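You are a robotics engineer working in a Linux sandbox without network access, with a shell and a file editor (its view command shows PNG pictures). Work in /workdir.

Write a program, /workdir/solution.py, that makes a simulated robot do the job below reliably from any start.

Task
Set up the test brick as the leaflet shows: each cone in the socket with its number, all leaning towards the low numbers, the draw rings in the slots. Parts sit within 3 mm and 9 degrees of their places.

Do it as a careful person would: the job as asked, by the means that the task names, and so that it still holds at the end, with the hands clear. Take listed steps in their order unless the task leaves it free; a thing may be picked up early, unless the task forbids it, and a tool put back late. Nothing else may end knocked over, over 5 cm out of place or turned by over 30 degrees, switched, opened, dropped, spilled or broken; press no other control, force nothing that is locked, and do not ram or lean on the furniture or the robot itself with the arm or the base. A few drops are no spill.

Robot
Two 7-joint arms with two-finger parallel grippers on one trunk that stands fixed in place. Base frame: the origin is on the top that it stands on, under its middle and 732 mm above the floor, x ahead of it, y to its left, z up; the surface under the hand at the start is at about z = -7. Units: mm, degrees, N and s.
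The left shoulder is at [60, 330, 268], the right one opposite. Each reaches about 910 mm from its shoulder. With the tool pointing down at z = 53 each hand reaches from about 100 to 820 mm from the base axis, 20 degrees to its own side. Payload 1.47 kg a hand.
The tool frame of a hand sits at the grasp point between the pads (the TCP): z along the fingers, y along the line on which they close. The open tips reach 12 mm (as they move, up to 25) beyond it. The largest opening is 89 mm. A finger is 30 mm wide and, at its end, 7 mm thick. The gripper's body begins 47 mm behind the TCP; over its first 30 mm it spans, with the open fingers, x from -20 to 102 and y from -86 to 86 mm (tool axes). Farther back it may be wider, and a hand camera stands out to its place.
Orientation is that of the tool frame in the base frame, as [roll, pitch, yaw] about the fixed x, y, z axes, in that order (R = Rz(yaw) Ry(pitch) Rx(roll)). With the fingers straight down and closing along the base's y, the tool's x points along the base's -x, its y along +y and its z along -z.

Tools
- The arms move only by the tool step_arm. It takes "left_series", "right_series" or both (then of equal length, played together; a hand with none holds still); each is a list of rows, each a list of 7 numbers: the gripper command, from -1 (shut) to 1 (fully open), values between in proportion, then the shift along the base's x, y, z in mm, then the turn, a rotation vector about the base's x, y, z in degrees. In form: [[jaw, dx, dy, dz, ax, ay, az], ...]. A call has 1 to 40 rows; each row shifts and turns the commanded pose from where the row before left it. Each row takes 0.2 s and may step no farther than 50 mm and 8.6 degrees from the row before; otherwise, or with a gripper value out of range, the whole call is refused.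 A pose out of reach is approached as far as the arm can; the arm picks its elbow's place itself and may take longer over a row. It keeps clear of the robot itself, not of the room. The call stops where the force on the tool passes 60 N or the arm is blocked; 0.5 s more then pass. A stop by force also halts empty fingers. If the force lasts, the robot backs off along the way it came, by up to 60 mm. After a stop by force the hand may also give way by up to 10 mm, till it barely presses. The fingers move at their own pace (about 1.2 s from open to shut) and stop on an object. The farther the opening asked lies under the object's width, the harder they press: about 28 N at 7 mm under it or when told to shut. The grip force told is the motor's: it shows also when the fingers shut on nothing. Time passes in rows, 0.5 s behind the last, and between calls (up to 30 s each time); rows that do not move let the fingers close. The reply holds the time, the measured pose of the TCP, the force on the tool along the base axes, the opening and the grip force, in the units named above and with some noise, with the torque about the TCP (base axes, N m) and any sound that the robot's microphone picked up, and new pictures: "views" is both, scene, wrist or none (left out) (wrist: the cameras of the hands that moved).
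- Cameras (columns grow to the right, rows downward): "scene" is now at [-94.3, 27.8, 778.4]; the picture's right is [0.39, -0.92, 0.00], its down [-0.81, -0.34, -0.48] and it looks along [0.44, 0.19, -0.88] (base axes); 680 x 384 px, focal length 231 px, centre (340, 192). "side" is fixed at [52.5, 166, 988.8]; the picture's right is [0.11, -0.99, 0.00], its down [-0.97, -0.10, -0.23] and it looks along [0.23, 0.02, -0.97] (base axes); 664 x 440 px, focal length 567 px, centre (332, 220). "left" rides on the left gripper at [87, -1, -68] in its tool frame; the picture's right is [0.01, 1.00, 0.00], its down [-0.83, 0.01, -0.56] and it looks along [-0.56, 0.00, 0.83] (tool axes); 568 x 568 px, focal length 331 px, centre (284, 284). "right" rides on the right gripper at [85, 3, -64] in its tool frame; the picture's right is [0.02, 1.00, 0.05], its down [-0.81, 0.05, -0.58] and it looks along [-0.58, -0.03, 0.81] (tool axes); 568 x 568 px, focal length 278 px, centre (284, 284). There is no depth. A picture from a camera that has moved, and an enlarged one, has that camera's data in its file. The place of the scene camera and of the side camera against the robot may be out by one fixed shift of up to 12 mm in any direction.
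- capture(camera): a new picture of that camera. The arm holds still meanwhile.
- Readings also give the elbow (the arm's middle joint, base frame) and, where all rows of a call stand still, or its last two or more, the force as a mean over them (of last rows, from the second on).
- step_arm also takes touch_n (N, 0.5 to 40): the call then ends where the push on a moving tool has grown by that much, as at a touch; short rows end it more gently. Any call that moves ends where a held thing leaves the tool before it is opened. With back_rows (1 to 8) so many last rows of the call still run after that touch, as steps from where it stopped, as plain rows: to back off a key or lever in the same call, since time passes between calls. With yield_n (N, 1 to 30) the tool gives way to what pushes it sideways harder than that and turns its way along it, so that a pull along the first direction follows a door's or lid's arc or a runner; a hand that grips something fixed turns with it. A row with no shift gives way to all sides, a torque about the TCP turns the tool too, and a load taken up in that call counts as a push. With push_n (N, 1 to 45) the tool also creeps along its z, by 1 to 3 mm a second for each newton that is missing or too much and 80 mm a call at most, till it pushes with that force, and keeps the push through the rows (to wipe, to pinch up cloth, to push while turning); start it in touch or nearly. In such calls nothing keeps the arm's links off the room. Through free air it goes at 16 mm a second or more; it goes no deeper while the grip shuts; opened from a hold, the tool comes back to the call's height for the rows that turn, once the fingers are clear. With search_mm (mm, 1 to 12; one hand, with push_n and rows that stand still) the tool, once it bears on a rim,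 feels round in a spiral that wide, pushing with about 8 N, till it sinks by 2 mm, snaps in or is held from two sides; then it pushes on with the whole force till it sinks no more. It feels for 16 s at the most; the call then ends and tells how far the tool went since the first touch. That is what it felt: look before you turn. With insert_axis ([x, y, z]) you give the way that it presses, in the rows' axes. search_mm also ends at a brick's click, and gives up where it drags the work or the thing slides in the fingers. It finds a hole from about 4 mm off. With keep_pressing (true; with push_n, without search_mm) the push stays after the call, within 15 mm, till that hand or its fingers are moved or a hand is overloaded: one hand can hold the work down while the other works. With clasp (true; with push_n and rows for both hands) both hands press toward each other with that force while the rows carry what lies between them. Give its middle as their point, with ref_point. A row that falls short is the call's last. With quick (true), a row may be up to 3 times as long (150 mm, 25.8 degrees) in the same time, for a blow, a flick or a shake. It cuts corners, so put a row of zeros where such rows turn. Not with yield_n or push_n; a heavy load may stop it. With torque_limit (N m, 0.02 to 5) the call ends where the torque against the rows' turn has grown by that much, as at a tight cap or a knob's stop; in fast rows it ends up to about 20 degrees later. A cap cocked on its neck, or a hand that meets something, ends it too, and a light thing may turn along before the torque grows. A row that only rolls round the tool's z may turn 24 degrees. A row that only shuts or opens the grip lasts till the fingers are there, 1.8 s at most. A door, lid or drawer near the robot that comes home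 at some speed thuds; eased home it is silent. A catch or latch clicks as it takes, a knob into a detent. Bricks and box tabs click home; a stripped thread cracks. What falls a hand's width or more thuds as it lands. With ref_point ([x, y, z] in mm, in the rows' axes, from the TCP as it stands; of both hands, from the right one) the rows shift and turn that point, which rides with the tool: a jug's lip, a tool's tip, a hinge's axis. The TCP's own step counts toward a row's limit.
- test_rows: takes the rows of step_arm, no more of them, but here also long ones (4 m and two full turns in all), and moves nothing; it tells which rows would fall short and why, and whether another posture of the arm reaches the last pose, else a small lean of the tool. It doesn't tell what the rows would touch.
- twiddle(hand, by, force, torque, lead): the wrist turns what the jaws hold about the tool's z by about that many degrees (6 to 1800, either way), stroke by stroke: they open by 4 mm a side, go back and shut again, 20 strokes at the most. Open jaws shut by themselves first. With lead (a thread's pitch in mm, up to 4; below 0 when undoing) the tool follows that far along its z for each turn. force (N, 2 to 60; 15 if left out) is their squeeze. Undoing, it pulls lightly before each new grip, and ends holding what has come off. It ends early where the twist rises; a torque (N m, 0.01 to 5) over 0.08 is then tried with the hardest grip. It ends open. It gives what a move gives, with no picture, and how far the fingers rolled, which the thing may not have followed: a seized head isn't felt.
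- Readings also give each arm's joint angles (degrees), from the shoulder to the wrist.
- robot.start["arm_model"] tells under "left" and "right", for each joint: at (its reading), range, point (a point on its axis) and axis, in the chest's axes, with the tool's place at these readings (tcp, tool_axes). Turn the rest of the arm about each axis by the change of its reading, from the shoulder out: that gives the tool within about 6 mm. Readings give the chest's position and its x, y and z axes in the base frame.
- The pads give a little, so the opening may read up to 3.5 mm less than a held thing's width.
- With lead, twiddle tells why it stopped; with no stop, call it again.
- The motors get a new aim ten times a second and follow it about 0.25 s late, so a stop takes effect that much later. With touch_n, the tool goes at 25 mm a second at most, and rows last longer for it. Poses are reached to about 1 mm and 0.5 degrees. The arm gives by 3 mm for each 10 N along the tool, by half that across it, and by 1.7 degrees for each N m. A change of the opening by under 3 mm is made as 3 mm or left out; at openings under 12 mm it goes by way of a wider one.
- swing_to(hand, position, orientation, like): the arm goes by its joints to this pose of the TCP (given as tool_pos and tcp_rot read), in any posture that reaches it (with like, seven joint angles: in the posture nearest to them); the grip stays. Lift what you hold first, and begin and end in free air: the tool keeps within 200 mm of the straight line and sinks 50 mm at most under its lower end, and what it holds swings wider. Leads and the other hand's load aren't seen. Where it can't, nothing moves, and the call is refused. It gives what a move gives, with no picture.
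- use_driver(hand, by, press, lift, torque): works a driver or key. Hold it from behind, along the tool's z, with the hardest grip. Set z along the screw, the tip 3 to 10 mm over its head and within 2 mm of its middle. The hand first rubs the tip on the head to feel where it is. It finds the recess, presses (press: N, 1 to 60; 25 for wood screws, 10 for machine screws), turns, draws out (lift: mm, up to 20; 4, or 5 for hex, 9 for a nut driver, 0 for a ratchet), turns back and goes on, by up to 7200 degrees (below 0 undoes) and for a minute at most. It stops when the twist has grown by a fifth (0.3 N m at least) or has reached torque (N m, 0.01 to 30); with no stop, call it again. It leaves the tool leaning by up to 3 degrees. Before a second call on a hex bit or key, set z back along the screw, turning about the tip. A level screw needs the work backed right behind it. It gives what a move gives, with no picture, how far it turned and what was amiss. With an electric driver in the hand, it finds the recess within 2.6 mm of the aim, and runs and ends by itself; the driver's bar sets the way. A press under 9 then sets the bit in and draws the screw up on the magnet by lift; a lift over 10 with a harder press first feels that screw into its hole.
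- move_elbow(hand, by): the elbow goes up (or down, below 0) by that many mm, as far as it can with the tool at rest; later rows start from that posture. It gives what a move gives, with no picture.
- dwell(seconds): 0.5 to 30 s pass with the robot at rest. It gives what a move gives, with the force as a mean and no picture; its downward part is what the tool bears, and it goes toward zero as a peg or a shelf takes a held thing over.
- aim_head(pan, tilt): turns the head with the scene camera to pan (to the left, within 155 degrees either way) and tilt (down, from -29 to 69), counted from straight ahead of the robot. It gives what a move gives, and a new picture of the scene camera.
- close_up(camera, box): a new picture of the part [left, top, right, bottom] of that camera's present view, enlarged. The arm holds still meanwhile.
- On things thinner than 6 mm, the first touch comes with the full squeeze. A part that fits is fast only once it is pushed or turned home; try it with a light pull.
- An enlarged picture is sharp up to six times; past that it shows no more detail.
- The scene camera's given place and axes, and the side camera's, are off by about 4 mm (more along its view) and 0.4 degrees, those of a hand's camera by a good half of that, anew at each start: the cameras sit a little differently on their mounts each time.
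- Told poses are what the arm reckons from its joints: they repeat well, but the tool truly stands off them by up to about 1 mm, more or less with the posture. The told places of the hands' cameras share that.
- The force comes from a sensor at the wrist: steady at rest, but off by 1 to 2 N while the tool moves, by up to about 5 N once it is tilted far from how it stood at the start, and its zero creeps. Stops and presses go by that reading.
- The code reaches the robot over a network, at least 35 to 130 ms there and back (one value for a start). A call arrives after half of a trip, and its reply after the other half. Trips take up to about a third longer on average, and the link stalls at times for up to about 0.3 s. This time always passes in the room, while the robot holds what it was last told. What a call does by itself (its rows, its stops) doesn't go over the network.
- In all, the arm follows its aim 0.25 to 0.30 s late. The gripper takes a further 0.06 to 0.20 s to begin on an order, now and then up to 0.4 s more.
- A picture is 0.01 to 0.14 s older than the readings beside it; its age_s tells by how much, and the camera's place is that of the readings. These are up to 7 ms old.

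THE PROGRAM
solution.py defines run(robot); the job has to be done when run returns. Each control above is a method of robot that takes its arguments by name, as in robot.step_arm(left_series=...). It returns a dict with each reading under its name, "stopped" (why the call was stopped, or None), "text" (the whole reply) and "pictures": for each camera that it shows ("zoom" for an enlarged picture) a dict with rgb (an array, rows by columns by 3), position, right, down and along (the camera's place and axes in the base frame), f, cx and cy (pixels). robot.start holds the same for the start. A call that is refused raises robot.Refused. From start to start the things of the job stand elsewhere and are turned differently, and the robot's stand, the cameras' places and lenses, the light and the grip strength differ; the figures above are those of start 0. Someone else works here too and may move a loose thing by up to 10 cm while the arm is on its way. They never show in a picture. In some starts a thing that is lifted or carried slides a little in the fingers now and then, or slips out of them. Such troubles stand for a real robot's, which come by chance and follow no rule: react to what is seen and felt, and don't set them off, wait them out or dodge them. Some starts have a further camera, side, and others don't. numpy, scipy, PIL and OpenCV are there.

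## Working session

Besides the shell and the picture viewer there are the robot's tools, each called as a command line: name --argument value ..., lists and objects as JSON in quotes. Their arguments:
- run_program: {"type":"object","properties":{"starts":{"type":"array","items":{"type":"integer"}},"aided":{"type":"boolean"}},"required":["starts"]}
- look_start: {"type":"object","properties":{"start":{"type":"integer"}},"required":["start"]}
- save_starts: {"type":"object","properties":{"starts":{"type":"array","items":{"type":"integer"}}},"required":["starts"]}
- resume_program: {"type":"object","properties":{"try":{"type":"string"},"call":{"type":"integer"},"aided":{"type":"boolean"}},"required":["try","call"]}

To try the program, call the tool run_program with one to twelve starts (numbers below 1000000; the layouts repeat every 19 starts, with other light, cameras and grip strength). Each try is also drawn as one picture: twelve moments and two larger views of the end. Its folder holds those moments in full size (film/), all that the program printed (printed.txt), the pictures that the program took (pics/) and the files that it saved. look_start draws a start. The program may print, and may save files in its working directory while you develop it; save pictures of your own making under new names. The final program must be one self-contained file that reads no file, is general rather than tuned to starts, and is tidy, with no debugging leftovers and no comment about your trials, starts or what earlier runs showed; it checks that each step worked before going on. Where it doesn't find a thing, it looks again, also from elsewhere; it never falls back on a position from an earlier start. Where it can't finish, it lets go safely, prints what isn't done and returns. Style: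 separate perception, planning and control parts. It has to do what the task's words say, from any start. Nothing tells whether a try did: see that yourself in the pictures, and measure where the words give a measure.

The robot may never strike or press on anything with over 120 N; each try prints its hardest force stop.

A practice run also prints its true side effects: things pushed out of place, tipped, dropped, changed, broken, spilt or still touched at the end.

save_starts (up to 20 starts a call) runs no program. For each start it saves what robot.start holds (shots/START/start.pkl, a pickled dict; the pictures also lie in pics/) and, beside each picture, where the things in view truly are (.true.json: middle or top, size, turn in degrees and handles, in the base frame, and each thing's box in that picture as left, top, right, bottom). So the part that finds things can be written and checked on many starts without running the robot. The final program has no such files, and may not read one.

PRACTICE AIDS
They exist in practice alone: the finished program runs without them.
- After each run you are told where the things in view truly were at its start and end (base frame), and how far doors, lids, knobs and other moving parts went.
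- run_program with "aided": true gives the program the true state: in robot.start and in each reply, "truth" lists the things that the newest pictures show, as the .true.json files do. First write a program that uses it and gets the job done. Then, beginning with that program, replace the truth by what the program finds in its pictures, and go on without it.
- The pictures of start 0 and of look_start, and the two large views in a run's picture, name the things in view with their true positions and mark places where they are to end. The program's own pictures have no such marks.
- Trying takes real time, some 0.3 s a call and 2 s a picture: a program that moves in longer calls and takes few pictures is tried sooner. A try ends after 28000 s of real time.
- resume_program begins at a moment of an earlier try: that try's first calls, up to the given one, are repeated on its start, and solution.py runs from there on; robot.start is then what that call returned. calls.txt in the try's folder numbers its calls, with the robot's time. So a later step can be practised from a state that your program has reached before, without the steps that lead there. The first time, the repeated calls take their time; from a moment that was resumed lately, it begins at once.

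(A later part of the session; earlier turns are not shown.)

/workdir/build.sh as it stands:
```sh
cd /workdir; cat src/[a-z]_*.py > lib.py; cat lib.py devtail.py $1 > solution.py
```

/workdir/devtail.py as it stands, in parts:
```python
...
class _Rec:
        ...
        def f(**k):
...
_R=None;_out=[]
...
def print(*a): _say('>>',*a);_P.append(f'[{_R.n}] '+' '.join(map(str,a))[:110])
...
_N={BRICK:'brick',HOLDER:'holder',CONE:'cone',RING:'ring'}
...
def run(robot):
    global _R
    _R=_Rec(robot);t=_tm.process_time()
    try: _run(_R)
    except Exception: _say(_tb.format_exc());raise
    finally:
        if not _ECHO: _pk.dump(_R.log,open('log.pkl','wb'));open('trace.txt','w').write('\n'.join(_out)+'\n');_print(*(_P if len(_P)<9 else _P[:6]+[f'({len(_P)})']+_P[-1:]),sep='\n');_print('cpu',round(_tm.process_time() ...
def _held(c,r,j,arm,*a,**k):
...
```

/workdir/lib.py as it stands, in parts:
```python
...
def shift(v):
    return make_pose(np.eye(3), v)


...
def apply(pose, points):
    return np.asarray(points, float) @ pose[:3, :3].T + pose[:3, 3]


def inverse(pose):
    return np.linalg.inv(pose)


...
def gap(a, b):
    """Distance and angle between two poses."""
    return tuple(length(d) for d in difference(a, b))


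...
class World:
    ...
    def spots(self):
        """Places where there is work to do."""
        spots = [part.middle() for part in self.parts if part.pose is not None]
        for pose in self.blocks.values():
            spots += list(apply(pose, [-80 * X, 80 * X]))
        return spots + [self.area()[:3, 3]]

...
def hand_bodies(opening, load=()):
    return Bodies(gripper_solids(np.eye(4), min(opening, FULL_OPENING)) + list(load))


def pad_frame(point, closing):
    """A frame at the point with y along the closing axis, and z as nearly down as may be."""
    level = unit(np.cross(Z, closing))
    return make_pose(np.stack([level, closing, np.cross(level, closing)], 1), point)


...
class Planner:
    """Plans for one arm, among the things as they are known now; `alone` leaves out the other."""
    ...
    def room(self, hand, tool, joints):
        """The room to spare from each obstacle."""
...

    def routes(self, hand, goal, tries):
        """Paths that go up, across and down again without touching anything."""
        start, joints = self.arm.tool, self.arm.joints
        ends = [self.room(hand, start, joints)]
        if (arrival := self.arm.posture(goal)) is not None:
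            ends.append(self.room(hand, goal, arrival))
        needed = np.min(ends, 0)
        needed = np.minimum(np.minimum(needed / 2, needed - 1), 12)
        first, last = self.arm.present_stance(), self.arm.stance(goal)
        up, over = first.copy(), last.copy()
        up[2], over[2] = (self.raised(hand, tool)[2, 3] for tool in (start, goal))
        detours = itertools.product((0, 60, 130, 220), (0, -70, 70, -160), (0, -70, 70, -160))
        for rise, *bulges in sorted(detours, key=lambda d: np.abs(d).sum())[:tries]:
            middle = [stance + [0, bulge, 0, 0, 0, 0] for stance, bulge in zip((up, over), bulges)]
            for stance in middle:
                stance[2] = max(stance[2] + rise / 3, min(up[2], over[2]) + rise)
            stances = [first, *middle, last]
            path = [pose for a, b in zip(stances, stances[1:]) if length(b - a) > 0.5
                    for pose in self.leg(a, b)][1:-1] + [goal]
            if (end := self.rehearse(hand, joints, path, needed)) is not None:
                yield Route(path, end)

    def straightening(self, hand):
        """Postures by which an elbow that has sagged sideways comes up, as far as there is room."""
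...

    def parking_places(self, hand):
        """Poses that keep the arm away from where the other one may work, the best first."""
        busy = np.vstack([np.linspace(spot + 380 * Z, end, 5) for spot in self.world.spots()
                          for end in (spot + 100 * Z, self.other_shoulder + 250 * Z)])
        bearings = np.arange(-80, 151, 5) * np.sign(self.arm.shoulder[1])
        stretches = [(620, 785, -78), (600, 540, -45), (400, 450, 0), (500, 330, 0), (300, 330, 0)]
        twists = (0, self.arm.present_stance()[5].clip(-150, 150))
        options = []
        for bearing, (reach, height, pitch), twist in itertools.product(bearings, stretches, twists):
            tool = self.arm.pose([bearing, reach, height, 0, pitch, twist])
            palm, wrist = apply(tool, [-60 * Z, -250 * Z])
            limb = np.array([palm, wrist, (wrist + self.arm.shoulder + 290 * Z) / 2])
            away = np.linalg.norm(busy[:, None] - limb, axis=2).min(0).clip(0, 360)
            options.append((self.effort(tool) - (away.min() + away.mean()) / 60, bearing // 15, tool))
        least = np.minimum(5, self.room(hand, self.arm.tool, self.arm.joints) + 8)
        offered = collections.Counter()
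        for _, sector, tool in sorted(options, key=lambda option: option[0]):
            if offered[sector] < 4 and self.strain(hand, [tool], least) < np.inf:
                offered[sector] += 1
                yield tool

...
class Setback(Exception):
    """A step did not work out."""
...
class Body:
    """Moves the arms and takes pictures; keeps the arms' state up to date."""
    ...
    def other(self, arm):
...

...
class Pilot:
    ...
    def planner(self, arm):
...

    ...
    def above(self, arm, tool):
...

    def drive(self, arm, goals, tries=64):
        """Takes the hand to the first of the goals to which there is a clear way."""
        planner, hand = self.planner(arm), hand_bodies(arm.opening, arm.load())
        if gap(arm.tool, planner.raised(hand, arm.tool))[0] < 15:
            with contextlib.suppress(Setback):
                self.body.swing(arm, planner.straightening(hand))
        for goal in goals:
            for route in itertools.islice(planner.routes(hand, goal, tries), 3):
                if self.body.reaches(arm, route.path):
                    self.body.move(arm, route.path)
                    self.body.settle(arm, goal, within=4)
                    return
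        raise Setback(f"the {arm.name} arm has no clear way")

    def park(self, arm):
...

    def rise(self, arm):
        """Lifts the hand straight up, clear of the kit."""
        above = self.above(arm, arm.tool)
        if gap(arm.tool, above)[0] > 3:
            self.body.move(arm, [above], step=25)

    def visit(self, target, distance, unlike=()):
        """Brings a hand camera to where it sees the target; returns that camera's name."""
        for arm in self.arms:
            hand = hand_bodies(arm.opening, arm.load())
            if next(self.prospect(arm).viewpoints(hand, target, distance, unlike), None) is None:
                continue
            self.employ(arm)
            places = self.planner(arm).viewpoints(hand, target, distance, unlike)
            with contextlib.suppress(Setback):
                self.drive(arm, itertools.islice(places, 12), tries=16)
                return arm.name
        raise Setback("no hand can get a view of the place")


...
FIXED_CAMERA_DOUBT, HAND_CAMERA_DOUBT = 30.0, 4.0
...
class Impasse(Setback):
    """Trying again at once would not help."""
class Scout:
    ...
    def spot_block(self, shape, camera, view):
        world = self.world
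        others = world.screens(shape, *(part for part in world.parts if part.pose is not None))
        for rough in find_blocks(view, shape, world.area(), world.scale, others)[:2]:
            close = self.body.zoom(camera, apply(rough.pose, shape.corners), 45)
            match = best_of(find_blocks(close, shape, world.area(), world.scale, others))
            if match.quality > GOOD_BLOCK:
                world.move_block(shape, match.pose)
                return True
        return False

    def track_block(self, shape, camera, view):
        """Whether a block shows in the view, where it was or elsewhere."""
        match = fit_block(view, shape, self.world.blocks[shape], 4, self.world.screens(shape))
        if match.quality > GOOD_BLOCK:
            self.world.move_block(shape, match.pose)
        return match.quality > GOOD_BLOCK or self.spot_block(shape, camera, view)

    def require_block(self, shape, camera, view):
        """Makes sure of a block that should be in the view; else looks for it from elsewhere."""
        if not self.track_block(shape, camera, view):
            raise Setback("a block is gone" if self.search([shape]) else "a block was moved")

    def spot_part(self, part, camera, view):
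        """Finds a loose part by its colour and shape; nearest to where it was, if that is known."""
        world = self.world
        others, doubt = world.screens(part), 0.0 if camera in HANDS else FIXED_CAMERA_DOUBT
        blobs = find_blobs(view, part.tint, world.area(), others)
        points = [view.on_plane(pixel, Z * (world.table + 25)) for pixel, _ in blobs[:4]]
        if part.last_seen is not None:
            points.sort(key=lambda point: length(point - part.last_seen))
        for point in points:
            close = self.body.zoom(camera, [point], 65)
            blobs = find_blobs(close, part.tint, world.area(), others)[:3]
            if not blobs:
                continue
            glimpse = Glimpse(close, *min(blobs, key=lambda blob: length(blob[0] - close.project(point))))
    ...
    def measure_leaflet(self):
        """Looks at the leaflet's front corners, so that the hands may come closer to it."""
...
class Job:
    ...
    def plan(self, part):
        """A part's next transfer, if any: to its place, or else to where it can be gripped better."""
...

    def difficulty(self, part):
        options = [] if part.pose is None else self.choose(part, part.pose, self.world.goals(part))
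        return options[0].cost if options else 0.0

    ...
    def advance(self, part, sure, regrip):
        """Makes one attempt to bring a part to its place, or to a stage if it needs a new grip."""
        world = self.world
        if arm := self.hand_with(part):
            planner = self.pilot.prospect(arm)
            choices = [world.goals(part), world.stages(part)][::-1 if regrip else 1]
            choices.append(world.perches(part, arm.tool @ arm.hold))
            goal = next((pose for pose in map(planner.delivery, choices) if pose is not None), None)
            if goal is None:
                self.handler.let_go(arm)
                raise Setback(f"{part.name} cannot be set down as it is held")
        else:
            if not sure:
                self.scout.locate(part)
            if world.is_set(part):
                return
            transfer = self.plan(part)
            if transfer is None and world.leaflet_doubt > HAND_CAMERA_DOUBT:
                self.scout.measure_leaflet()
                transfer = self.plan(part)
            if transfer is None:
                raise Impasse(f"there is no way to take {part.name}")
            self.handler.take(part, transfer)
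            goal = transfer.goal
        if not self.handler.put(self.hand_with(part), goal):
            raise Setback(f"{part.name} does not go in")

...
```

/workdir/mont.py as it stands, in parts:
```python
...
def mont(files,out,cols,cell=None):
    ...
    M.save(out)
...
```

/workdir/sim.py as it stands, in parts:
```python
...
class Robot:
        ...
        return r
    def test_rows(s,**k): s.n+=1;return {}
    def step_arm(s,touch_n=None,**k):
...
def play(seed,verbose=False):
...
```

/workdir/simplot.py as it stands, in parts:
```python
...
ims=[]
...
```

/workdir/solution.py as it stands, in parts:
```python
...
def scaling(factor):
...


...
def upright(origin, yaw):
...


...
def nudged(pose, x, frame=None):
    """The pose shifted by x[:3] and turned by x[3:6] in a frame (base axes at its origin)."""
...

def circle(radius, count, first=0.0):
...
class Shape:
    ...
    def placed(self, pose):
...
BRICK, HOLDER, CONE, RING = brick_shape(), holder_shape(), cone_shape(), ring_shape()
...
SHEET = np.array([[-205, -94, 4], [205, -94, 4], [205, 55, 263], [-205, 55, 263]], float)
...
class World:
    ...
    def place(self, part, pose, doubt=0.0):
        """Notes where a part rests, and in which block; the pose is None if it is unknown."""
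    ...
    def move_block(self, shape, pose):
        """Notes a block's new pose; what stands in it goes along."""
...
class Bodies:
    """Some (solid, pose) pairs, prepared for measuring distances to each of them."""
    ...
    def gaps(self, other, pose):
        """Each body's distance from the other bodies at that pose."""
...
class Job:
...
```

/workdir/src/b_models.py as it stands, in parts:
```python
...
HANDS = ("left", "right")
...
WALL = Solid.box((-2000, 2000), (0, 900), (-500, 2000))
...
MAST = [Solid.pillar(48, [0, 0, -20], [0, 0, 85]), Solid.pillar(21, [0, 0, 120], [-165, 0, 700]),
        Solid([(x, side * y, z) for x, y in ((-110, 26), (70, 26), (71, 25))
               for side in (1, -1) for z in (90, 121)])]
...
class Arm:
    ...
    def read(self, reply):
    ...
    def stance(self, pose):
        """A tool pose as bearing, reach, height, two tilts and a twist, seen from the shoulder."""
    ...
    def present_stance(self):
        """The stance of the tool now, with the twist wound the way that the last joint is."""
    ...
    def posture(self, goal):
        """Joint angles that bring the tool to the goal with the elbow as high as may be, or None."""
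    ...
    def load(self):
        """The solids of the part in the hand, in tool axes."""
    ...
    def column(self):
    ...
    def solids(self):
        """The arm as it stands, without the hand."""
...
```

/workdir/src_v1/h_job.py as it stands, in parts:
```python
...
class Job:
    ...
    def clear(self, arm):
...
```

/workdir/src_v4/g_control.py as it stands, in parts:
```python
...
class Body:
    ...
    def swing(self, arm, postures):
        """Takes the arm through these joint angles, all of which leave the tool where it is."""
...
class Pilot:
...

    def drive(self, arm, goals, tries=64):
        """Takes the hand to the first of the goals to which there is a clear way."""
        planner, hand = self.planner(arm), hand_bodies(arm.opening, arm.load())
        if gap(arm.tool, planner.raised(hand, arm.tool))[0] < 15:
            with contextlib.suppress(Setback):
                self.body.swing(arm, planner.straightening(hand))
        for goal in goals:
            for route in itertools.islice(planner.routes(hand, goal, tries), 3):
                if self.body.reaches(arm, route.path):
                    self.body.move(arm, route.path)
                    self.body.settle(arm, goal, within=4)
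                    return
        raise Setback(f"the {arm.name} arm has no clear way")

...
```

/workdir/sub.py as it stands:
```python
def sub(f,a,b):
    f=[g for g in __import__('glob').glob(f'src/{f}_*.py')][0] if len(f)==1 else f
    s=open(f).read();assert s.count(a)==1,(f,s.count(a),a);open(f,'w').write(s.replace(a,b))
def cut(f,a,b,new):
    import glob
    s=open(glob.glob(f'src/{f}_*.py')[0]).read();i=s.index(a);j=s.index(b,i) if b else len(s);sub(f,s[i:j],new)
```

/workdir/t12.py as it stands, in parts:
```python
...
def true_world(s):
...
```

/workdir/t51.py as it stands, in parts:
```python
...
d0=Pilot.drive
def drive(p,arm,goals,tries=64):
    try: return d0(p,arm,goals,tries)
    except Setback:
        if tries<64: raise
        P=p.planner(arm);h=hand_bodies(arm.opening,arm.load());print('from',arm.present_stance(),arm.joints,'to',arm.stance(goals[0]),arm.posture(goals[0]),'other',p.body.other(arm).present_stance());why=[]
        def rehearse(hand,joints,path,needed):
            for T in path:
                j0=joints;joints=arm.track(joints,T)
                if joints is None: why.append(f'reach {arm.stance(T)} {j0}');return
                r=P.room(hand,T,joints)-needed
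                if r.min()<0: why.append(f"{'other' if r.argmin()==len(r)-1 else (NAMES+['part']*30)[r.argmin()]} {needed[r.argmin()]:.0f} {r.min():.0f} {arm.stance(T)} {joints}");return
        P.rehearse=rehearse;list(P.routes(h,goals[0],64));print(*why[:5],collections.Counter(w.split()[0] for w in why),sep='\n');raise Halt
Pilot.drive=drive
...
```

```bash
cd /workdir && export OMP_NUM_THREADS=1 && cat > e.py <<'E'
from sub import *
sub('f','''            ends.append(self.room(hand, goal, arrival))''','''            ends.append(self.room(hand, goal, arrival).clip(-3))''')
sub('f','''    def parking_places(self, hand):
        """Poses that keep the arm away from where the other one may work, the best first."""
        busy = np.vstack([np.linspace(spot + 380 * Z, end, 5) for spot in self.world.spots()''','''    def parking_places(self, hand, spots):
        """Poses that leave the other arm room to work at these spots, the best first."""
        busy = np.vstack([np.linspace(spot + 380 * Z, end, 5) for spot in spots''')
cut('g','''        """Takes the hand to the first of the goals to which there is a clear way."""''','''        planner, hand''','''        """Takes the hand to the first of the goals with a clear way; tells whether there was one."""
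''')
cut('g','''                    return
        raise Setback(f"the {arm.name} arm has no clear way")''','''    def rise(''','''                    return True
        return False

    def make_room(self, arm, spots):
        places = self.planner(arm).parking_places(hand_bodies(arm.opening, arm.load()), spots)
        with contextlib.suppress(Setback):
            self.drive(arm, places, tries=5)

    def park(self, arm):
        if arm not in self.parked:
            self.make_room(arm, self.world.spots())
            self.parked.add(arm)

    def employ(self, arm):
        self.park(self.body.other(arm))
        self.parked.discard(arm)

    def travel(self, arm, goal):
        """Takes the hand to a goal; a wide swing halts above it, to let the elbow come up."""
        self.employ(arm)
        wide = abs(arm.stance(goal)[0] - arm.stance(arm.tool)[0]) > 50
        for halt in [self.above(arm, goal), goal] if wide else [goal]:
            if not self.drive(arm, [halt]):
                self.make_room(self.body.other(arm), [end[:3, 3] * [1, 1, 0] for end in (arm.tool, goal)])
                if not self.drive(arm, [halt]):
                    raise Setback(f"the {arm.name} arm has no clear way")

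''')
sub('g','''                self.drive(arm, itertools.islice(places, 12), tries=16)
                return arm.name
''','''                if self.drive(arm, itertools.islice(places, 12), tries=16):
                    return arm.name
''')
sub('h','''            transfer = self.plan(part)
            if transfer is None and world.leaflet_doubt > HAND_CAMERA_DOUBT:
                self.scout.measure_leaflet()
                transfer = self.plan(part)
            if transfer is None:
                raise Impasse(f"there is no way to take {part.name}")
''','''            transfer = self.plan(part) or self.plan_closely(part)
''')
sub('h','''    def difficulty(self, part):''','''    def plan_closely(self, part):
        """Plans again, with the leaflet measured and with either arm free to make room."""
        if self.world.leaflet_doubt > HAND_CAMERA_DOUBT:
            with contextlib.suppress(Setback):
                self.scout.measure_leaflet()
        self.pilot.parked.clear()
        if transfer := self.plan(part):
            return transfer
        raise Impasse(f"there is no way to take {part.name}")

    def difficulty(self, part):''')
E
python3 e.py; sh build.sh;  (python3 sim.py 12 36 65 84 3 53 8 25 > a.txt & python3 sim.py 114 144 48 60 70 122 131 138 88 > b.txt; wait); cat a.txt b.txt
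```

```text
12 L15 ok r3 r3 r3 r3 r3 r3 r3 ML r7s r3 n171 rows932 worst[25, 6, 136] 15s 
36 L2 ok l3 l3 l3 l3 l3 l3 l3 ML l6 r10 l8R n183 rows1012 worst[31, 6, 167] 22s {'the left arm has no clear way': 1, 'the right arm has no clear way': 1}
65 L9 ok l3 l3 l3 l3 l3 l4 l4 ML l11R n165 rows870 worst[24, 6, 98] 17s 
84 L17 ok r3 r3 r3 r3 r3 r4 r2 ML r11Rs r3 n171 rows882 worst[32, 6, 138] 16s 
3 L7 ok l3 l4 l3 l4 l3 r7 l4 l3 n174 rows957 worst[24, 7, 121] 16s 
53 L4 ok r4 r3 r3 r3 r3 r3 r3 r3 n161 rows816 worst[33, 4, 33] 17s 
8 L2 ok l2 l4 l3 l3 l3 r8 l4 l4 n156 rows879 worst[-5, 3, 107] 14s 
25 L9 ok l3 l3 l3 l3 l3 l6 l4 l3 n156 rows828 worst[1, 3, 112] 14s 
114 L9 ok l3 l4 l3 l3 l3 l6R l5 ML l4 n155 rows863 worst[25, 4, 95] 14s 
144 L17 ok r4 r4 r3 r3 r4 r8R r3 ML r8s r3 n172 rows945 worst[10, 5, 1] 16s 
48 L7 ok l3 l4 l4 l4 l3 l8R l4 l4 n170 rows782 worst[27, 6, 120] 15s 
60 L9 ok l3 l3 l3 l3 l4 r8 l6R l4 l5 n169 rows920 worst[31, 0, 9] 20s {'the right arm has no clear way': 1}
70 L17 ok l8s r3 r3 r3 r4 r4 r3 r3 r3 n159 rows886 worst[15, 5, 1] 16s {'the left arm has no clear way': 1}
122 L10 ok r2 r2 r3 r3 l8 r8R r9R r9 r5 r4 n177 rows911 worst[27, 6, 119] 18s {'the right arm has no clear way': 2}
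131 L7 ok l3 l4 l3 l4 l3 l6 l6 ML l4 n164 rows898 worst[29, 6, 146] 17s 
138 L17 ok r7 r3 r3 r3 r3 r3 r3 r3 n149 rows880 worst[16, 5, 1] 14s 
88 L9 FAIL l2 l3 l3 l4 l3 r12R r9 r9 r9 r11 r12 r12 r12 r12R l4 l7 l10 l13 r13R l16 r16R l19 r19R r19R r24R r24R n414 rows2136 worst[8, 3, 219] 88s {'the right arm has no clear way': 34, 'the left arm has no clear way': 5, 'Not done: ring 3.': 1}
```

```bash
cd /workdir && export OMP_NUM_THREADS=1 && cat > t53.py <<'E'
from sim import *
c0=Body.call
def call(b,control,**k):
    r=c0(b,control,**k)
    if n-9<=b.robot.n<=n+2 and control!='test_rows':
        a=b.arms[HANDS.index(k.get('hand') or [x for x in k if 'series' in x][0][:-7])];f=sys._getframe(1);names=[]
        while f and len(names)<5: names.append(f.f_code.co_name);f=f.f_back
        print(b.robot.n,a.name[0],'/'.join(names[1:]),a.present_stance(),a.joints,a.posture(a.tool)[:3],Planner(play.job.world,a,b.other(a)).room(hand_bodies(a.opening),a.tool,a.joints)[2:7])
    return r
Body.call=call
for x in sys.argv[1:]:
    seed,n=map(int,x.split(':'));play(seed)
E
python3 t53.py 8:107 25:112 | sed 's/  */ /g'
```

```text
98 r move/drive/travel/take [ 52. 180. 89. 3. 12. -14.] [ 1. -59. 56. 170. 46. 76. -26.] [ 50. -39. 0.] [119. 128. 106. 194. 67.]
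99 r move/take/advance/set_up [ 53. 176. 44. 3. 12. -15.] [ -0. -51. 66. 173. 54. 65. -27.] [ 50. -29. 0.] [119. 120. 112. 196. 47.]
100 r grip/take/advance/set_up [ 53. 176. 44. 3. 12. -15.] [ -0. -51. 66. 173. 54. 65. -27.] [ 50. -29. 0.] [129. 120. 119. 196. 47.]
101 r move/take/advance/set_up [ 53. 176. 64. 3. 12. -15.] [ 2. -56. 61. 172. 50. 70. -26.] [ 50. -35. 0.] [128. 126. 122. 195. 60.]
103 r move/drive/travel/put [ 72. 551. 194. 6. 10. -32.] [-65. -45. 112. 84. 43. 91. 5.] [70. 26. 0.] [170. 27. 165. 153. 160.]
104 r move/put/advance/set_up [ 72. 551. 111. 6. 10. -32.] [-65. -50. 116. 91. 48. 82. 2.] [70. 30. 0.] [165. 2. 159. 153. 160.]
105 r move/put/advance/set_up [ 72. 551. 93. 6. 10. -32.] [-65. -52. 117. 91. 49. 80. 2.] [70. 32. 0.] [164. -2. 159. 153. 160.]
106 r move/settle/lower/put [ 72. 551. 80. 6. 10. -32.] [-65. -53. 118. 92. 50. 79. 1.] [70. 33. 0.] [163. -5. 157. 152. 160.]
107 r <genexpr>/lower/put/advance [ 72. 551. 65. 6. 10. -32.] [-66. -54. 120. 92. 51. 77. 0.] [70. 34. 0.] [161. -9. 150. 152. 161.]
108 r grip/release/put/advance [ 72. 551. 65. 6. 10. -32.] [-66. -54. 119. 92. 51. 77. 1.] [70. 34. 0.] [161. -8. 150. 152. 161.]
109 r move/release/put/advance [ 72. 555. 110. 6. 10. -32.] [-66. -51. 117. 89. 48. 82. 2.] [70. 31. 0.] [164. 3. 159. 152. 161.]
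103 l move/drive/travel/take [-39. 175. 95. 25. 5. 101.] [ 7. -85. 74. 171. 49. 82. 80.] [ 63. -41. 0.] [130. 101. 102. 450. 142.]
104 l move/take/advance/set_up [-35. 174. 48. 25. 3. 98.] [ 6. -80. 88. 174. 62. 75. 81.] [ 58. -30. 0.] [121. 104. 87. 453. 145.]
105 l grip/take/advance/set_up [-35. 174. 48. 25. 3. 98.] [ 6. -80. 88. 174. 62. 75. 81.] [ 58. -30. 0.] [121. 104. 87. 453. 150.]
106 l move/take/advance/set_up [-35. 174. 68. 25. 3. 98.] [ 7. -82. 82. 174. 56. 78. 80.] [ 59. -36. 0.] [127. 106. 105. 453. 152.]
108 l move/drive/travel/put [-66. 322. 198. 25. 2. 96.] [ -0. -69. 67. 142. 37. 76. 67.] [ 82. -21. 0.] [118. 14. 87. 353. 110.]
109 l move/put/advance/set_up [-66. 322. 115. 25. 2. 96.] [ -1. -69. 81. 148. 47. 66. 69.] [ 80. -11. 0.] [ 73. 4. 34. 353. 82.]
110 l move/put/advance/set_up [-66. 322. 97. 25. 2. 96.] [ -2. -68. 85. 149. 50. 63. 69.] [79. -9. 0.] [ 56. 2. 30. 353. 79.]
111 l move/settle/lower/put [-66. 322. 84. 25. 2. 96.] [ -3. -68. 87. 149. 52. 62. 69.] [79. -6. 0.] [ 52. 0. 25. 353. 72.]
112 l <genexpr>/lower/put/advance [-66. 322. 69. 25. 2. 96.] [ -4. -68. 92. 149. 55. 59. 69.] [79. -4. 0.] [ 48. -3. 22. 353. 72.]
113 l grip/release/put/advance [-66. 322. 69. 25. 2. 96.] [ -4. -68. 90. 149. 54. 60. 69.] [79. -4. 0.] [ 48. -2. 22. 348. 72.]
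114 l move/release/put/advance [-68. 323. 116. 25. 3. 97.] [ -0. -69. 81. 147. 47. 67. 70.] [ 82. -11. 0.] [ 65. 1. 29. 350. 76.]
```

```bash
cd /workdir && export OMP_NUM_THREADS=1 && cat > e.py <<'E'
from sub import *
cut('g','''    def drive(self, arm, goals, tries=64):''','''        for goal in goals:''','''    def straighten(self, arm):
        """Brings up an elbow that has sagged, if the hand is above the kit."""
        if gap(arm.tool, self.above(arm, arm.tool))[0] < 15:
            with contextlib.suppress(Setback):
                self.body.swing(arm, self.planner(arm).straightening(present_hand(arm)))

    def drive(self, arm, goals, tries=64):
        """Takes the hand to the first of the goals with a clear way; tells whether there was one."""
        self.straighten(arm)
        planner, hand = self.planner(arm), present_hand(arm)
''')
sub('g','''                    raise Setback(f"the {arm.name} arm has no clear way")
''','''                    raise Setback(f"the {arm.name} arm has no clear way")
        self.straighten(arm)
''')
s=open('src/g_control.py').read().replace('hand_bodies(arm.opening, arm.load())','present_hand(arm)');open('src/g_control.py','w').write(s)
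sub('f','''def pad_frame(''','''def present_hand(arm):
    return hand_bodies(arm.opening, arm.load())


def pad_frame(''')
E
python3 e.py; sh build.sh;  (timeout 560 python3 sim.py 8 200:260:2 > a.txt & timeout 560 python3 sim.py 25 201:260:2 > b.txt; wait); cat a.txt b.txt | grep -E "FAIL|\{|ML|worst\[-?[0-9]," ; cat a.txt b.txt | wc -l
```

```text
216 L17 ok r2 r3 r2 r3 r3 r10R r8R r3 n153 rows872 worst[5, 5, 1] 13s 
230 L14 ok l3 l4 l4 l4 l3 r12 r7 r8 l4 n207 rows1113 worst[12, 4, 192] 21s {'the right arm has no clear way': 1}
238 L17 FAIL r3 r4 r4 r4 r3 r3 r3 ML n141 rows744 worst[13, 4, 32] 18s {'there is no way to take ring 1': 2, 'Not done: ring 1.': 1}
242 L3 ok l2 l3 l3 l3 l3 r15R l3 l4 l3 n162 rows829 worst[29, 5, 93] 15s {'the right arm has no clear way': 1}
213 L9 FAIL l2 l3 l3 l3 l4 r12 l3 l4 r14Rs r14Rs r14Rs r15Rs r16Rs r16Rs r16Rs r17Rs n337 rows1743 worst[7, 4, 124] 78s {'the right arm has no clear way': 32, 'Not done: ring 1.': 1}
245 L18 ok l2 l3 l3 l4 l3 l7R l10R l4 l5 n161 rows894 worst[7, 4, 101] 15s {'the left arm has no clear way': 1}
247 L17 ok r3 r3 r3 r3 r3 r7R r3 ML r13Rs r3 n169 rows911 worst[6, 5, 1] 16s 
62
```

```bash
cd /workdir && export OMP_NUM_THREADS=1 && python3 t51.py 213 230 242 245 | sed 's/  */ /g' | cut -c1-200; python3 simplot.py 238:5 213:5 230:5 88:7; cat > t54.py <<'E'
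from sim import *
ims=[]
for s in range(19):
    w=true_world(s);arms=w.arms;I=inverse(w.bench@shift([0,-280,0]));im=np.full((240,320,3),255,np.uint8)
    px=lambda P:np.int32(apply(I,P)[:,:2]*[.26,-.26]+[160,120])
    def dr(S,col):
        for so,T in S: cv2.polylines(im,[cv2.convexHull(px(apply(T,so.corners)))],True,col)
    dr([a.column() for a in arms]+[(m,np.eye(4)) for m in MAST],(0,0,255));dr([(WALL,w.wall)]+w.solids(),(0,0,0))
    cv2.putText(im,str(s),(3,14),0,.5,(0,0,255));im[0]=im[:,0]=128;ims.append(im)
mont(ims,'v/b.png',5,320)
E
python3 t54.py
```

```text
213 L9 FAIL l2 l3 l3 l3 l4 r12 l3 l4 r14Rs r14Rs r14Rs r15Rs r16Rs r16Rs r16Rs r17Rs n337 rows1743 worst[7, 4, 124] 70s {'the right arm has no clear way': 32, 'Not done: ring 1.': 1}
230 L14 ok l3 l4 l4 l4 l3 r12 r7 r8 l4 n207 rows1113 worst[12, 4, 192] 20s {'the right arm has no clear way': 1}
242 L3 ok l2 l3 l3 l3 l3 r15R l3 l4 l3 n162 rows829 worst[29, 5, 93] 14s {'the right arm has no clear way': 1}
245 L18 ok l2 l3 l3 l4 l3 l7R l10R l4 l5 n161 rows894 worst[7, 4, 101] 13s {'the left arm has no clear way': 1}
```

View /workdir/v/a.png

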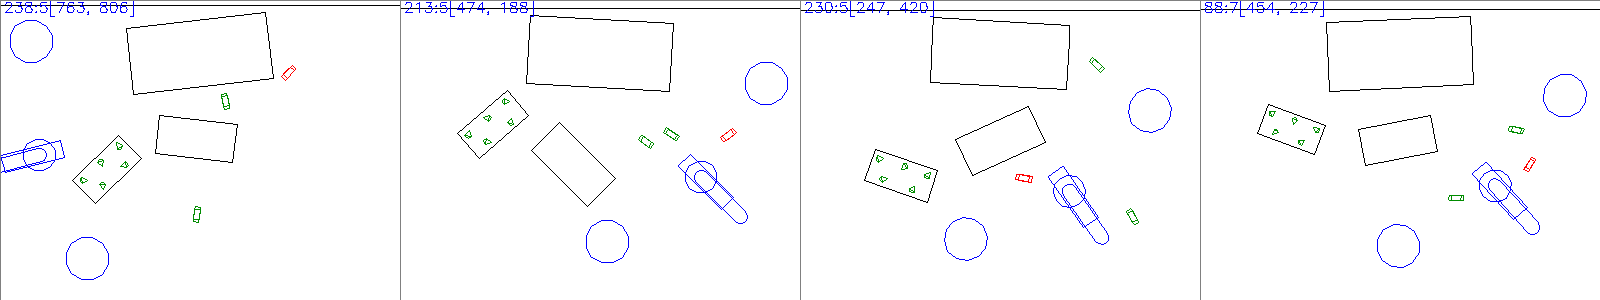

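View /workdir/v/b.png

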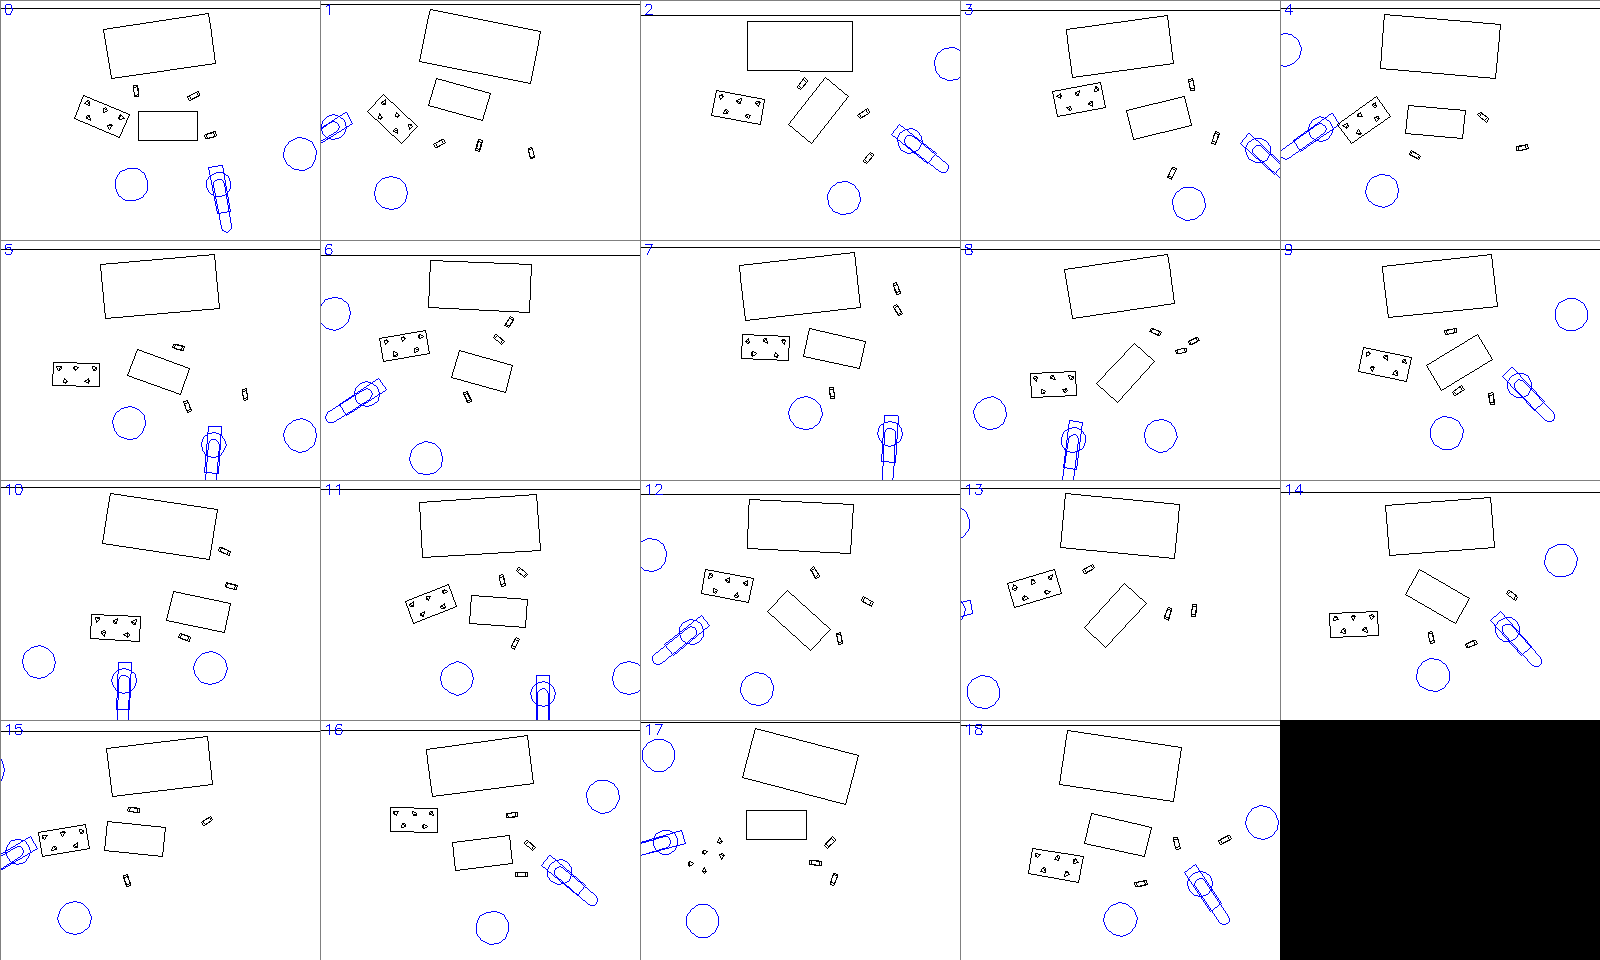

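```bash
cd /workdir && export OMP_NUM_THREADS=1 && cat > e.py <<'E'
from sub import *
sub('f','''    def routes(self, hand, goal, tries):
        """Paths that go up, across and down again without touching anything."""''','''    def routes(self, hand, goal, tries, spare):
        """Paths that go up, across and down again, with so much room to spare where the ends have it."""''')
sub('f','needed - 1), 12)','needed - 1), spare)')
sub('g','def drive(self, arm, goals, tries=64):','def drive(self, arm, goals, tries=64, spare=12.0):')
sub('g','planner.routes(hand, goal, tries)','planner.routes(hand, goal, tries, spare)')
sub('g','''                if not self.drive(arm, [halt]):
                    raise''','''                if not self.drive(arm, [halt], spare=0.0):
                    raise''')
sub('t51.py','''def drive(p,arm,goals,tries=64):
    try: return d0(p,arm,goals,tries)
    except Setback:
        if tries<64: raise''','''def drive(p,arm,goals,tries=64,spare=12):
    if (r:=d0(p,arm,goals,tries,spare)) or spare: return r
    else:''')
sub('t51.py','goals[0],64))','goals[0],64,0))')
E
python3 e.py; sh build.sh;  (timeout 560 python3 t51.py 213 230 242 245 36 > a.txt & timeout 560 python3 t51.py 88 60 70 122 > b.txt; wait); cat a.txt b.txt | sed 's/  */ /g' | cut -c1-200; python3 t46.py 238:5
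```

```text
213 L9 ok l2 l3 l3 l3 l4 r12 l3 l4 n166 rows898 worst[8, 3, 103] 14s 
from [ 35. 620. 785. -0. -78. 7.] [ 53. 6. -20. 61. 4. 35. -10.] to [136. 316. 175. 0. -0. 39.] [136. -27. 0. 152. 0. 55. -39.] other [ 90. 400. 450. -0. 0. 102.]
mast 0 -11 [102. 417. 378. -0. -26. 29.] [ 93. -32. 7. 131. 6. 55. -34.]
mast 0 -17 [104. 411. 413. -0. -24. 29.] [ 93. -32. 8. 124. 6. 63. -35.]
mast 0 -0 [ 99. 382. 397. -0. -28. 28.] [ 92. -41. 5. 134. 5. 58. -32.]
mast 0 -12 [107. 452. 347. -0. -22. 30.] [ 94. -23. 11. 127. 6. 54. -35.]
mast 0 -20 [102. 394. 378. -0. -26. 29.] [ 96. -37. 5. 134. 4. 57. -32.]
Counter({'mast': 35, 'reach': 20, 'wall': 9})
230 148
from [ 40. 353. 58. -14. 33. -157.] [-66. -64. 102. 118. 40. 88. 126.] to [ 61. 657. 188. -36. -6. -81.] [ 73. 40. 0. 72. -38. 73. 105.] other [ 90. 500. 330. -0. -0. 84.]
mast -3 -1 [ 49. 481. 188. -23. 17. -125.] [-63. -55. 97. 97. 27. 87. 105.]
mast -3 -1 [ 58. 609. 248. -32. 0. -93.] [-68. -55. 106. 75. 20. 80. 82.]
mast -3 -1 [ 44. 390. 188. -17. 27. -145.] [-59. -55. 89. 109. 28. 95. 117.]
reach [ 61. 727. 188. -36. -6. -81.] [-90. -71. 116. 38. 24. 84. 82.]
mast -3 -10 [ 40. 335. 91. -14. 33. -157.] [-61. -62. 97. 121. 37. 91. 125.]
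Counter({'mast': 54, 'reach': 10})
242 106
from [-94. 427. 201. 3. 0. -86.] [ 95. -6. 0. 128. -4. 58. -83.] to [-88. 425. 91. 0. -0. 20.] [ 88. 4. 0. 137. -0. 39. 20.] other [ 35. 400. 450. -0. -0. 138.]
other 0 -7 [-93. 427. 195. 2. 0. -66.] [ 94. -6. 0. 129. -3. 57. -63.]
other 0 -2 [-94. 427. 229. 3. 0. -79.] [ 95. -8. 0. 125. -3. 63. -77.]
mast 0 -2 [-92. 404. 191. 2. 0. -53.] [ 92. -10. 1. 134. -2. 56. -51.]
other 0 -8 [-93. 435. 197. 3. 0. -73.] [ 94. -4. 0. 127. -3. 57. -70.]
mast 0 -15 [-94. 357. 201. 3. 0. -86.] [ 96. -20. 0. 142. -3. 59. -83.]
Counter({'mast': 35, 'other': 29})
245 95
from [-40. 501. 248. -3. 1. 60.] [ 27. 7. 13. 106. 1. 70. 59.] to [-63. 552. 90. 6. 10. -32.] [ 65. 32. 0. 95. -6. 64. -26.] other [ 80. 400. 450. 0. 0. 143.]
other -4 -0 [-49. 522. 218. 1. 5. 22.] [ 32. 15. 20. 100. -6. 71. 27.]
other -4 -4 [-52. 528. 250. 2. 6. 12.] [34. 17. 22. 93. -8. 78. 17.]
other -4 -3 [-48. 494. 222. 1. 5. 28.] [ 31. 9. 19. 107. -3. 69. 30.]
other -4 -4 [-53. 572. 204. 3. 7. 6.] [ 37. 28. 23. 84. -13. 77. 15.]
other -4 -1 [-45. 459. 231. -1. 4. 39.] [ 30. 1. 15. 115. 0. 68. 38.]
Counter({'other': 61, 'wall': 2, 'leaflet': 1})
36 150
88 L9 ok l2 l3 l3 l4 l3 r12R r9 l4 n172 rows994 worst[-11, 7, 119] 13s 
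from [ 14. 203. 70. -5. 11. -157.] [-35. -51. 64. 168. 44. 64. 126.] to [ 71. 670. 200. -4. -11. -18.] [72. 32. 0. 80. -5. 56. 22.] other [ 65. 600. 540. 0. -45. 17.]
leaflet 0 -3 [ 24. 283. 200. -5. 7. -133.] [-31. -47. 49. 146. 28. 77. 106.]
other -4 -2 [ 71. 670. 260. -4. -11. -18.] [ 34. 47. 65. 70. -50. 78. 42.]
other -4 -9 [ 71. 670. 200. -4. -11. -18.] [-79. -39. 139. 79. 25. 59. 5.]
leaflet 0 -1 [ 22. 277. 200. -5. 8. -138.] [-33. -48. 49. 147. 28. 78. 111.]
owncol 0 -5 [ 14. 150. 168. -5. 11. -157.] [-25. -74. 39. 166. 27. 92. 126.]
Counter({'owncol': 24, 'other': 21, 'reach': 10, 'leaflet': 9})
60 113
from [ -80. 400. 450. 0. 0. -143.] [ 42. -13. 31. 91. 7. 100. -149.] to [-85. 404. 113. 1. 13. -27.] [ 86. 6. 0. 128. -1. 59. -26.] other [ -35. 500. 330. 0. 0. -112.]
wall -9 -0 [ -80. 400. 434. 0. 1. -136.] [ 42. -13. 32. 94. 7. 98. -143.]
other 0 -11 [-85. 404. 231. 1. 13. -27.] [ 33. -4. 51. 117. 1. 78. -29.]
wall -9 -3 [ -80. 396. 434. 0. 1. -136.] [ 42. -14. 31. 95. 7. 98. -143.]
other 0 -2 [-83. 444. 286. 1. 8. -75.] [ 39. -1. 44. 107. -0. 81. -75.]
wall -9 -26 [ -80. 365. 450. 0. 0. -143.] [ 42. -20. 28. 97. 9. 101. -153.]
Counter({'wall': 48, 'other': 15, 'clamp': 1})
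70 18
122 L10 ok r2 r2 r3 r3 l8 r8R r5 r4 n168 rows940 worst[26, 6, 109] 15s 
238:5 right [(6, 'leaflet0', 44, 6.0), (-2, 'leaflet0', 15, 3.0), (-2, 'leaflet0', 15, 2.7), (-3, 'part0', 15, 4.7)]
238:5 left [(-13, 'leaflet0', 15, 6.8), (-13, 'leaflet0', 15, 6.5), (-16, 'part0', 15, 9.6), (-17, 'leaflet0', 44, 6.3)]
```

```bash
cd /workdir && cat build.sh && cat > extra.py <<'E'
# development only: the program's belief is put off, as if someone had moved the thing
_plan=Job.plan;_done=set();_rng=None
def _off(w,thing):
    global _rng
    _rng=_rng or np.random.default_rng(int(abs(w.table*1e4)))
    pose=w.blocks[thing] if thing in w.blocks else thing.pose
    oth=w.solids(thing,*[p for p in w.parts if p.carrier is thing])+[a.column() for a in w.arms]+[(m,np.eye(4)) for m in MAST]
    for _ in range(300):
        d=_rng.choice([8,15,30,50,70,100]);x=[*(circle(d,1,_rng.uniform(0,360))[0]),0,0,_rng.uniform(-25,25)*min(1,d/40)];P=nudged(pose,x)
        if Bodies(oth).gaps(Bodies(thing.placed(P) if thing in w.blocks else thing.solids(P)),np.eye(4)).min()>22: break
    else: return
    print('OFF',getattr(thing,'name',None) or _N[thing],d,round(x[5]))
    w.move_block(thing,P) if thing in w.blocks else w.place(thing,P)
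def _p2(j,p):
    w=j.world
    if p not in _done:
        _done.add(p);k=len(_done)
        if k==1:
            j.scout.measure_leaflet();T=[t for t in _R.truth if t['name']=='leaflet'][0];T=upright([*T['centre'][:2],T['foot_top_z'][0]],T['yaw'])@scaling(T['size'][0]/410)
            print('LEAFLET',w.leaflet_doubt,np.abs(apply(inverse(T)@w.leaflet,SHEET)-SHEET).max(0))
        if k in(1,4): _off(w,HOLDER)
        if k in(2,7): _off(w,BRICK)
        if k in(6,8): _off(w,p)
    return _plan(j,p)
Job.plan=_p2
E
sed -i 's/len(_P)<9 else _P\[:6\]/len(_P)<22 else _P[:19]/' devtail.py; sh build.sh; tail -3 solution.py
```

```text
cd /workdir; cat src/[a-z]_*.py > lib.py; cat lib.py devtail.py $1 > solution.py
def _seat(c,r,w,p):
    if p.carrier is BRICK: _say('  SEAT',p.name,r,np.array(min((length(apply(g,p.shape.middle)-p.middle()),gap(squared(g),squared(p.pose))[1]) for g in sorted(w.goals(p),key=lambda g:sum(gap(squared(g),squared(p.pose))))[:1])) if w.goals(p) else '')
_spy(World,'is_set',_seat)
```

run_program --starts '[152,153,154,156]' --aided true

```text
start 152: the program ran to its end; ended at 311 s after 261 calls; force stops 0; side effects: none; picture: runs/023_start152/film.png
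truly, at the start (base frame, mm): firing cone middle [342.0, 445.0, 38.0], turned 35.0 degrees; firing cone middle [401.0, 444.0, 38.0], turned 9.0 degrees; firing cone middle [322.0, 315.0, 38.0], turned 41.0 degrees; firing cone middle [294.0, 371.0, 38.0], turned -14.0 degrees; firing cone middle [359.0, 380.0, 38.0], turned -120.0 degrees; draw ring middle [411.0, 247.0, 21.0], turned -5.0 degrees; draw ring middle [192.0, -4.0, 21.0], turned 97.0 degrees; draw ring middle [353.0, 32.0, 21.0], turned -73.0 degrees; leaflet middle [564.0, 125.0, 122.0], turned -92.0 degrees; test brick middle [256.0, 150.0, 9.0], turned -100.0 degrees; cone holder middle [338.0, 395.0, 2.0], turned -123.0 degrees
truly, at the end (base frame, mm): firing cone middle [299.0, 223.0, 52.0], turned -100.0 degrees; firing cone middle [293.0, 183.0, 52.0], turned -100.0 degrees; firing cone middle [285.0, 142.0, 52.0], turned -100.0 degrees; firing cone middle [278.0, 100.0, 52.0], turned -100.0 degrees; firing cone middle [271.0, 59.0, 52.0], turned -100.0 degrees; draw ring middle [215.0, 81.0, 42.0], turned -100.0 degrees; draw ring middle [227.0, 150.0, 42.0], turned 80.0 degrees; draw ring middle [239.0, 218.0, 42.0], turned -100.0 degrees; brush jar middle [465.0, -392.0, 59.0], turned 134.0 degrees; leaflet middle [564.0, 125.0, 122.0], turned -92.0 degrees
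[261] All cones and rings sit in the brick.
cpu 35

start 153: the program ran to its end; ended at 337 s after 266 calls; force stops 0; side effects: none; picture: runs/023_start153/film.png
truly, at the start (base frame, mm): firing cone middle [233.0, -84.0, 42.0], turned -94.0 degrees; firing cone middle [215.0, -18.0, 42.0], turned -135.0 degrees; firing cone middle [198.0, -138.0, 42.0], turned -66.0 degrees; firing cone middle [251.0, -149.0, 42.0], turned -141.0 degrees; firing cone middle [176.0, -55.0, 42.0], turned -166.0 degrees; draw ring middle [318.0, -262.0, 25.0], turned 178.0 degrees; draw ring middle [602.0, -474.0, 25.0], turned 73.0 degrees; draw ring middle [444.0, -347.0, 25.0], turned 44.0 degrees; leaflet middle [635.0, -24.0, 136.0], turned -41.0 degrees; test brick middle [470.0, -156.0, 14.0], turned -47.0 degrees; cone holder middle [211.0, -90.0, 7.0], turned -74.0 degrees
truly, at the end (base frame, mm): firing cone middle [434.0, -80.0, 55.0], turned -47.0 degrees; firing cone middle [461.0, -108.0, 55.0], turned -47.0 degrees; firing cone middle [487.0, -138.0, 55.0], turned -47.0 degrees; firing cone middle [515.0, -167.0, 55.0], turned -46.0 degrees; firing cone middle [543.0, -196.0, 55.0], turned -48.0 degrees; draw ring middle [494.0, -226.0, 46.0], turned 133.0 degrees; draw ring middle [403.0, -128.0, 46.0], turned 133.0 degrees; draw ring middle [448.0, -177.0, 46.0], turned 133.0 degrees
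[266] All cones and rings sit in the brick.
cpu 38

start 154: the program ran to its end; ended at 457 s after 362 calls; force stops 0; side effects: none; picture: runs/023_start154/film.png
truly, at the start (base frame, mm): firing cone middle [547.0, 252.0, 44.0], turned 53.0 degrees; firing cone middle [674.0, 319.0, 44.0], turned -97.0 degrees; firing cone middle [623.0, 354.0, 44.0], turned 173.0 degrees; firing cone middle [545.0, 311.0, 44.0], turned -38.0 degrees; firing cone middle [607.0, 292.0, 44.0], turned 48.0 degrees; draw ring middle [83.0, 150.0, 27.0], turned -90.0 degrees; draw ring middle [203.0, 28.0, 27.0], turned 73.0 degrees; draw ring middle [459.0, 85.0, 27.0], turned -91.0 degrees; leaflet middle [555.0, -22.0, 128.0], turned -142.0 degrees; test brick middle [347.0, 128.0, 15.0], turned -90.0 degrees; cone holder middle [596.0, 310.0, 7.0], turned -152.0 degrees
truly, at the end (base frame, mm): firing cone middle [374.0, 215.0, 58.0], turned -90.0 degrees; firing cone middle [373.0, 172.0, 58.0], turned -90.0 degrees; firing cone middle [373.0, 130.0, 58.0], turned -91.0 degrees; firing cone middle [373.0, 87.0, 58.0], turned -90.0 degrees; firing cone middle [374.0, 46.0, 58.0], turned -90.0 degrees; draw ring middle [314.0, 57.0, 49.0], turned -90.0 degrees; draw ring middle [314.0, 128.0, 49.0], turned 90.0 degrees; draw ring middle [459.0, 85.0, 27.0], turned -91.0 degrees
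[287] ring 3 cannot be found
[360] ring 3 cannot be found
[362] Not done: ring 3.
cpu 49

start 156: the program ran to its end; ended at 359 s after 288 calls; force stops 0; side effects: none; picture: runs/023_start156/film.png
truly, at the start (base frame, mm): firing cone middle [111.0, -94.0, 43.0], turned -123.0 degrees; firing cone middle [225.0, -42.0, 43.0], turned -44.0 degrees; firing cone middle [199.0, -91.0, 43.0], turned -21.0 degrees; firing cone middle [87.0, -44.0, 43.0], turned -142.0 degrees; firing cone middle [155.0, -43.0, 43.0], turned -36.0 degrees; draw ring middle [597.0, -500.0, 26.0], turned 153.0 degrees; draw ring middle [242.0, -289.0, 26.0], turned -66.0 degrees; draw ring middle [541.0, -318.0, 26.0], turned -74.0 degrees; leaflet middle [566.0, -12.0, 142.0], turned -40.0 degrees; test brick middle [379.0, -228.0, 15.0], turned -40.0 degrees; cone holder middle [157.0, -67.0, 8.0], turned 1.0 degrees
truly, at the end (base frame, mm): firing cone middle [331.0, -157.0, 56.0], turned -40.0 degrees; firing cone middle [363.0, -184.0, 56.0], turned -41.0 degrees; firing cone middle [392.0, -210.0, 56.0], turned -40.0 degrees; firing cone middle [423.0, -236.0, 56.0], turned -40.0 degrees; firing cone middle [455.0, -262.0, 56.0], turned -40.0 degrees; draw ring middle [358.0, -254.0, 47.0], turned 139.0 degrees; draw ring middle [307.0, -210.0, 47.0], turned -40.0 degrees; draw ring middle [409.0, -297.0, 47.0], turned -40.0 degrees
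[288] All cones and rings sit in the brick.
cpu 45
```

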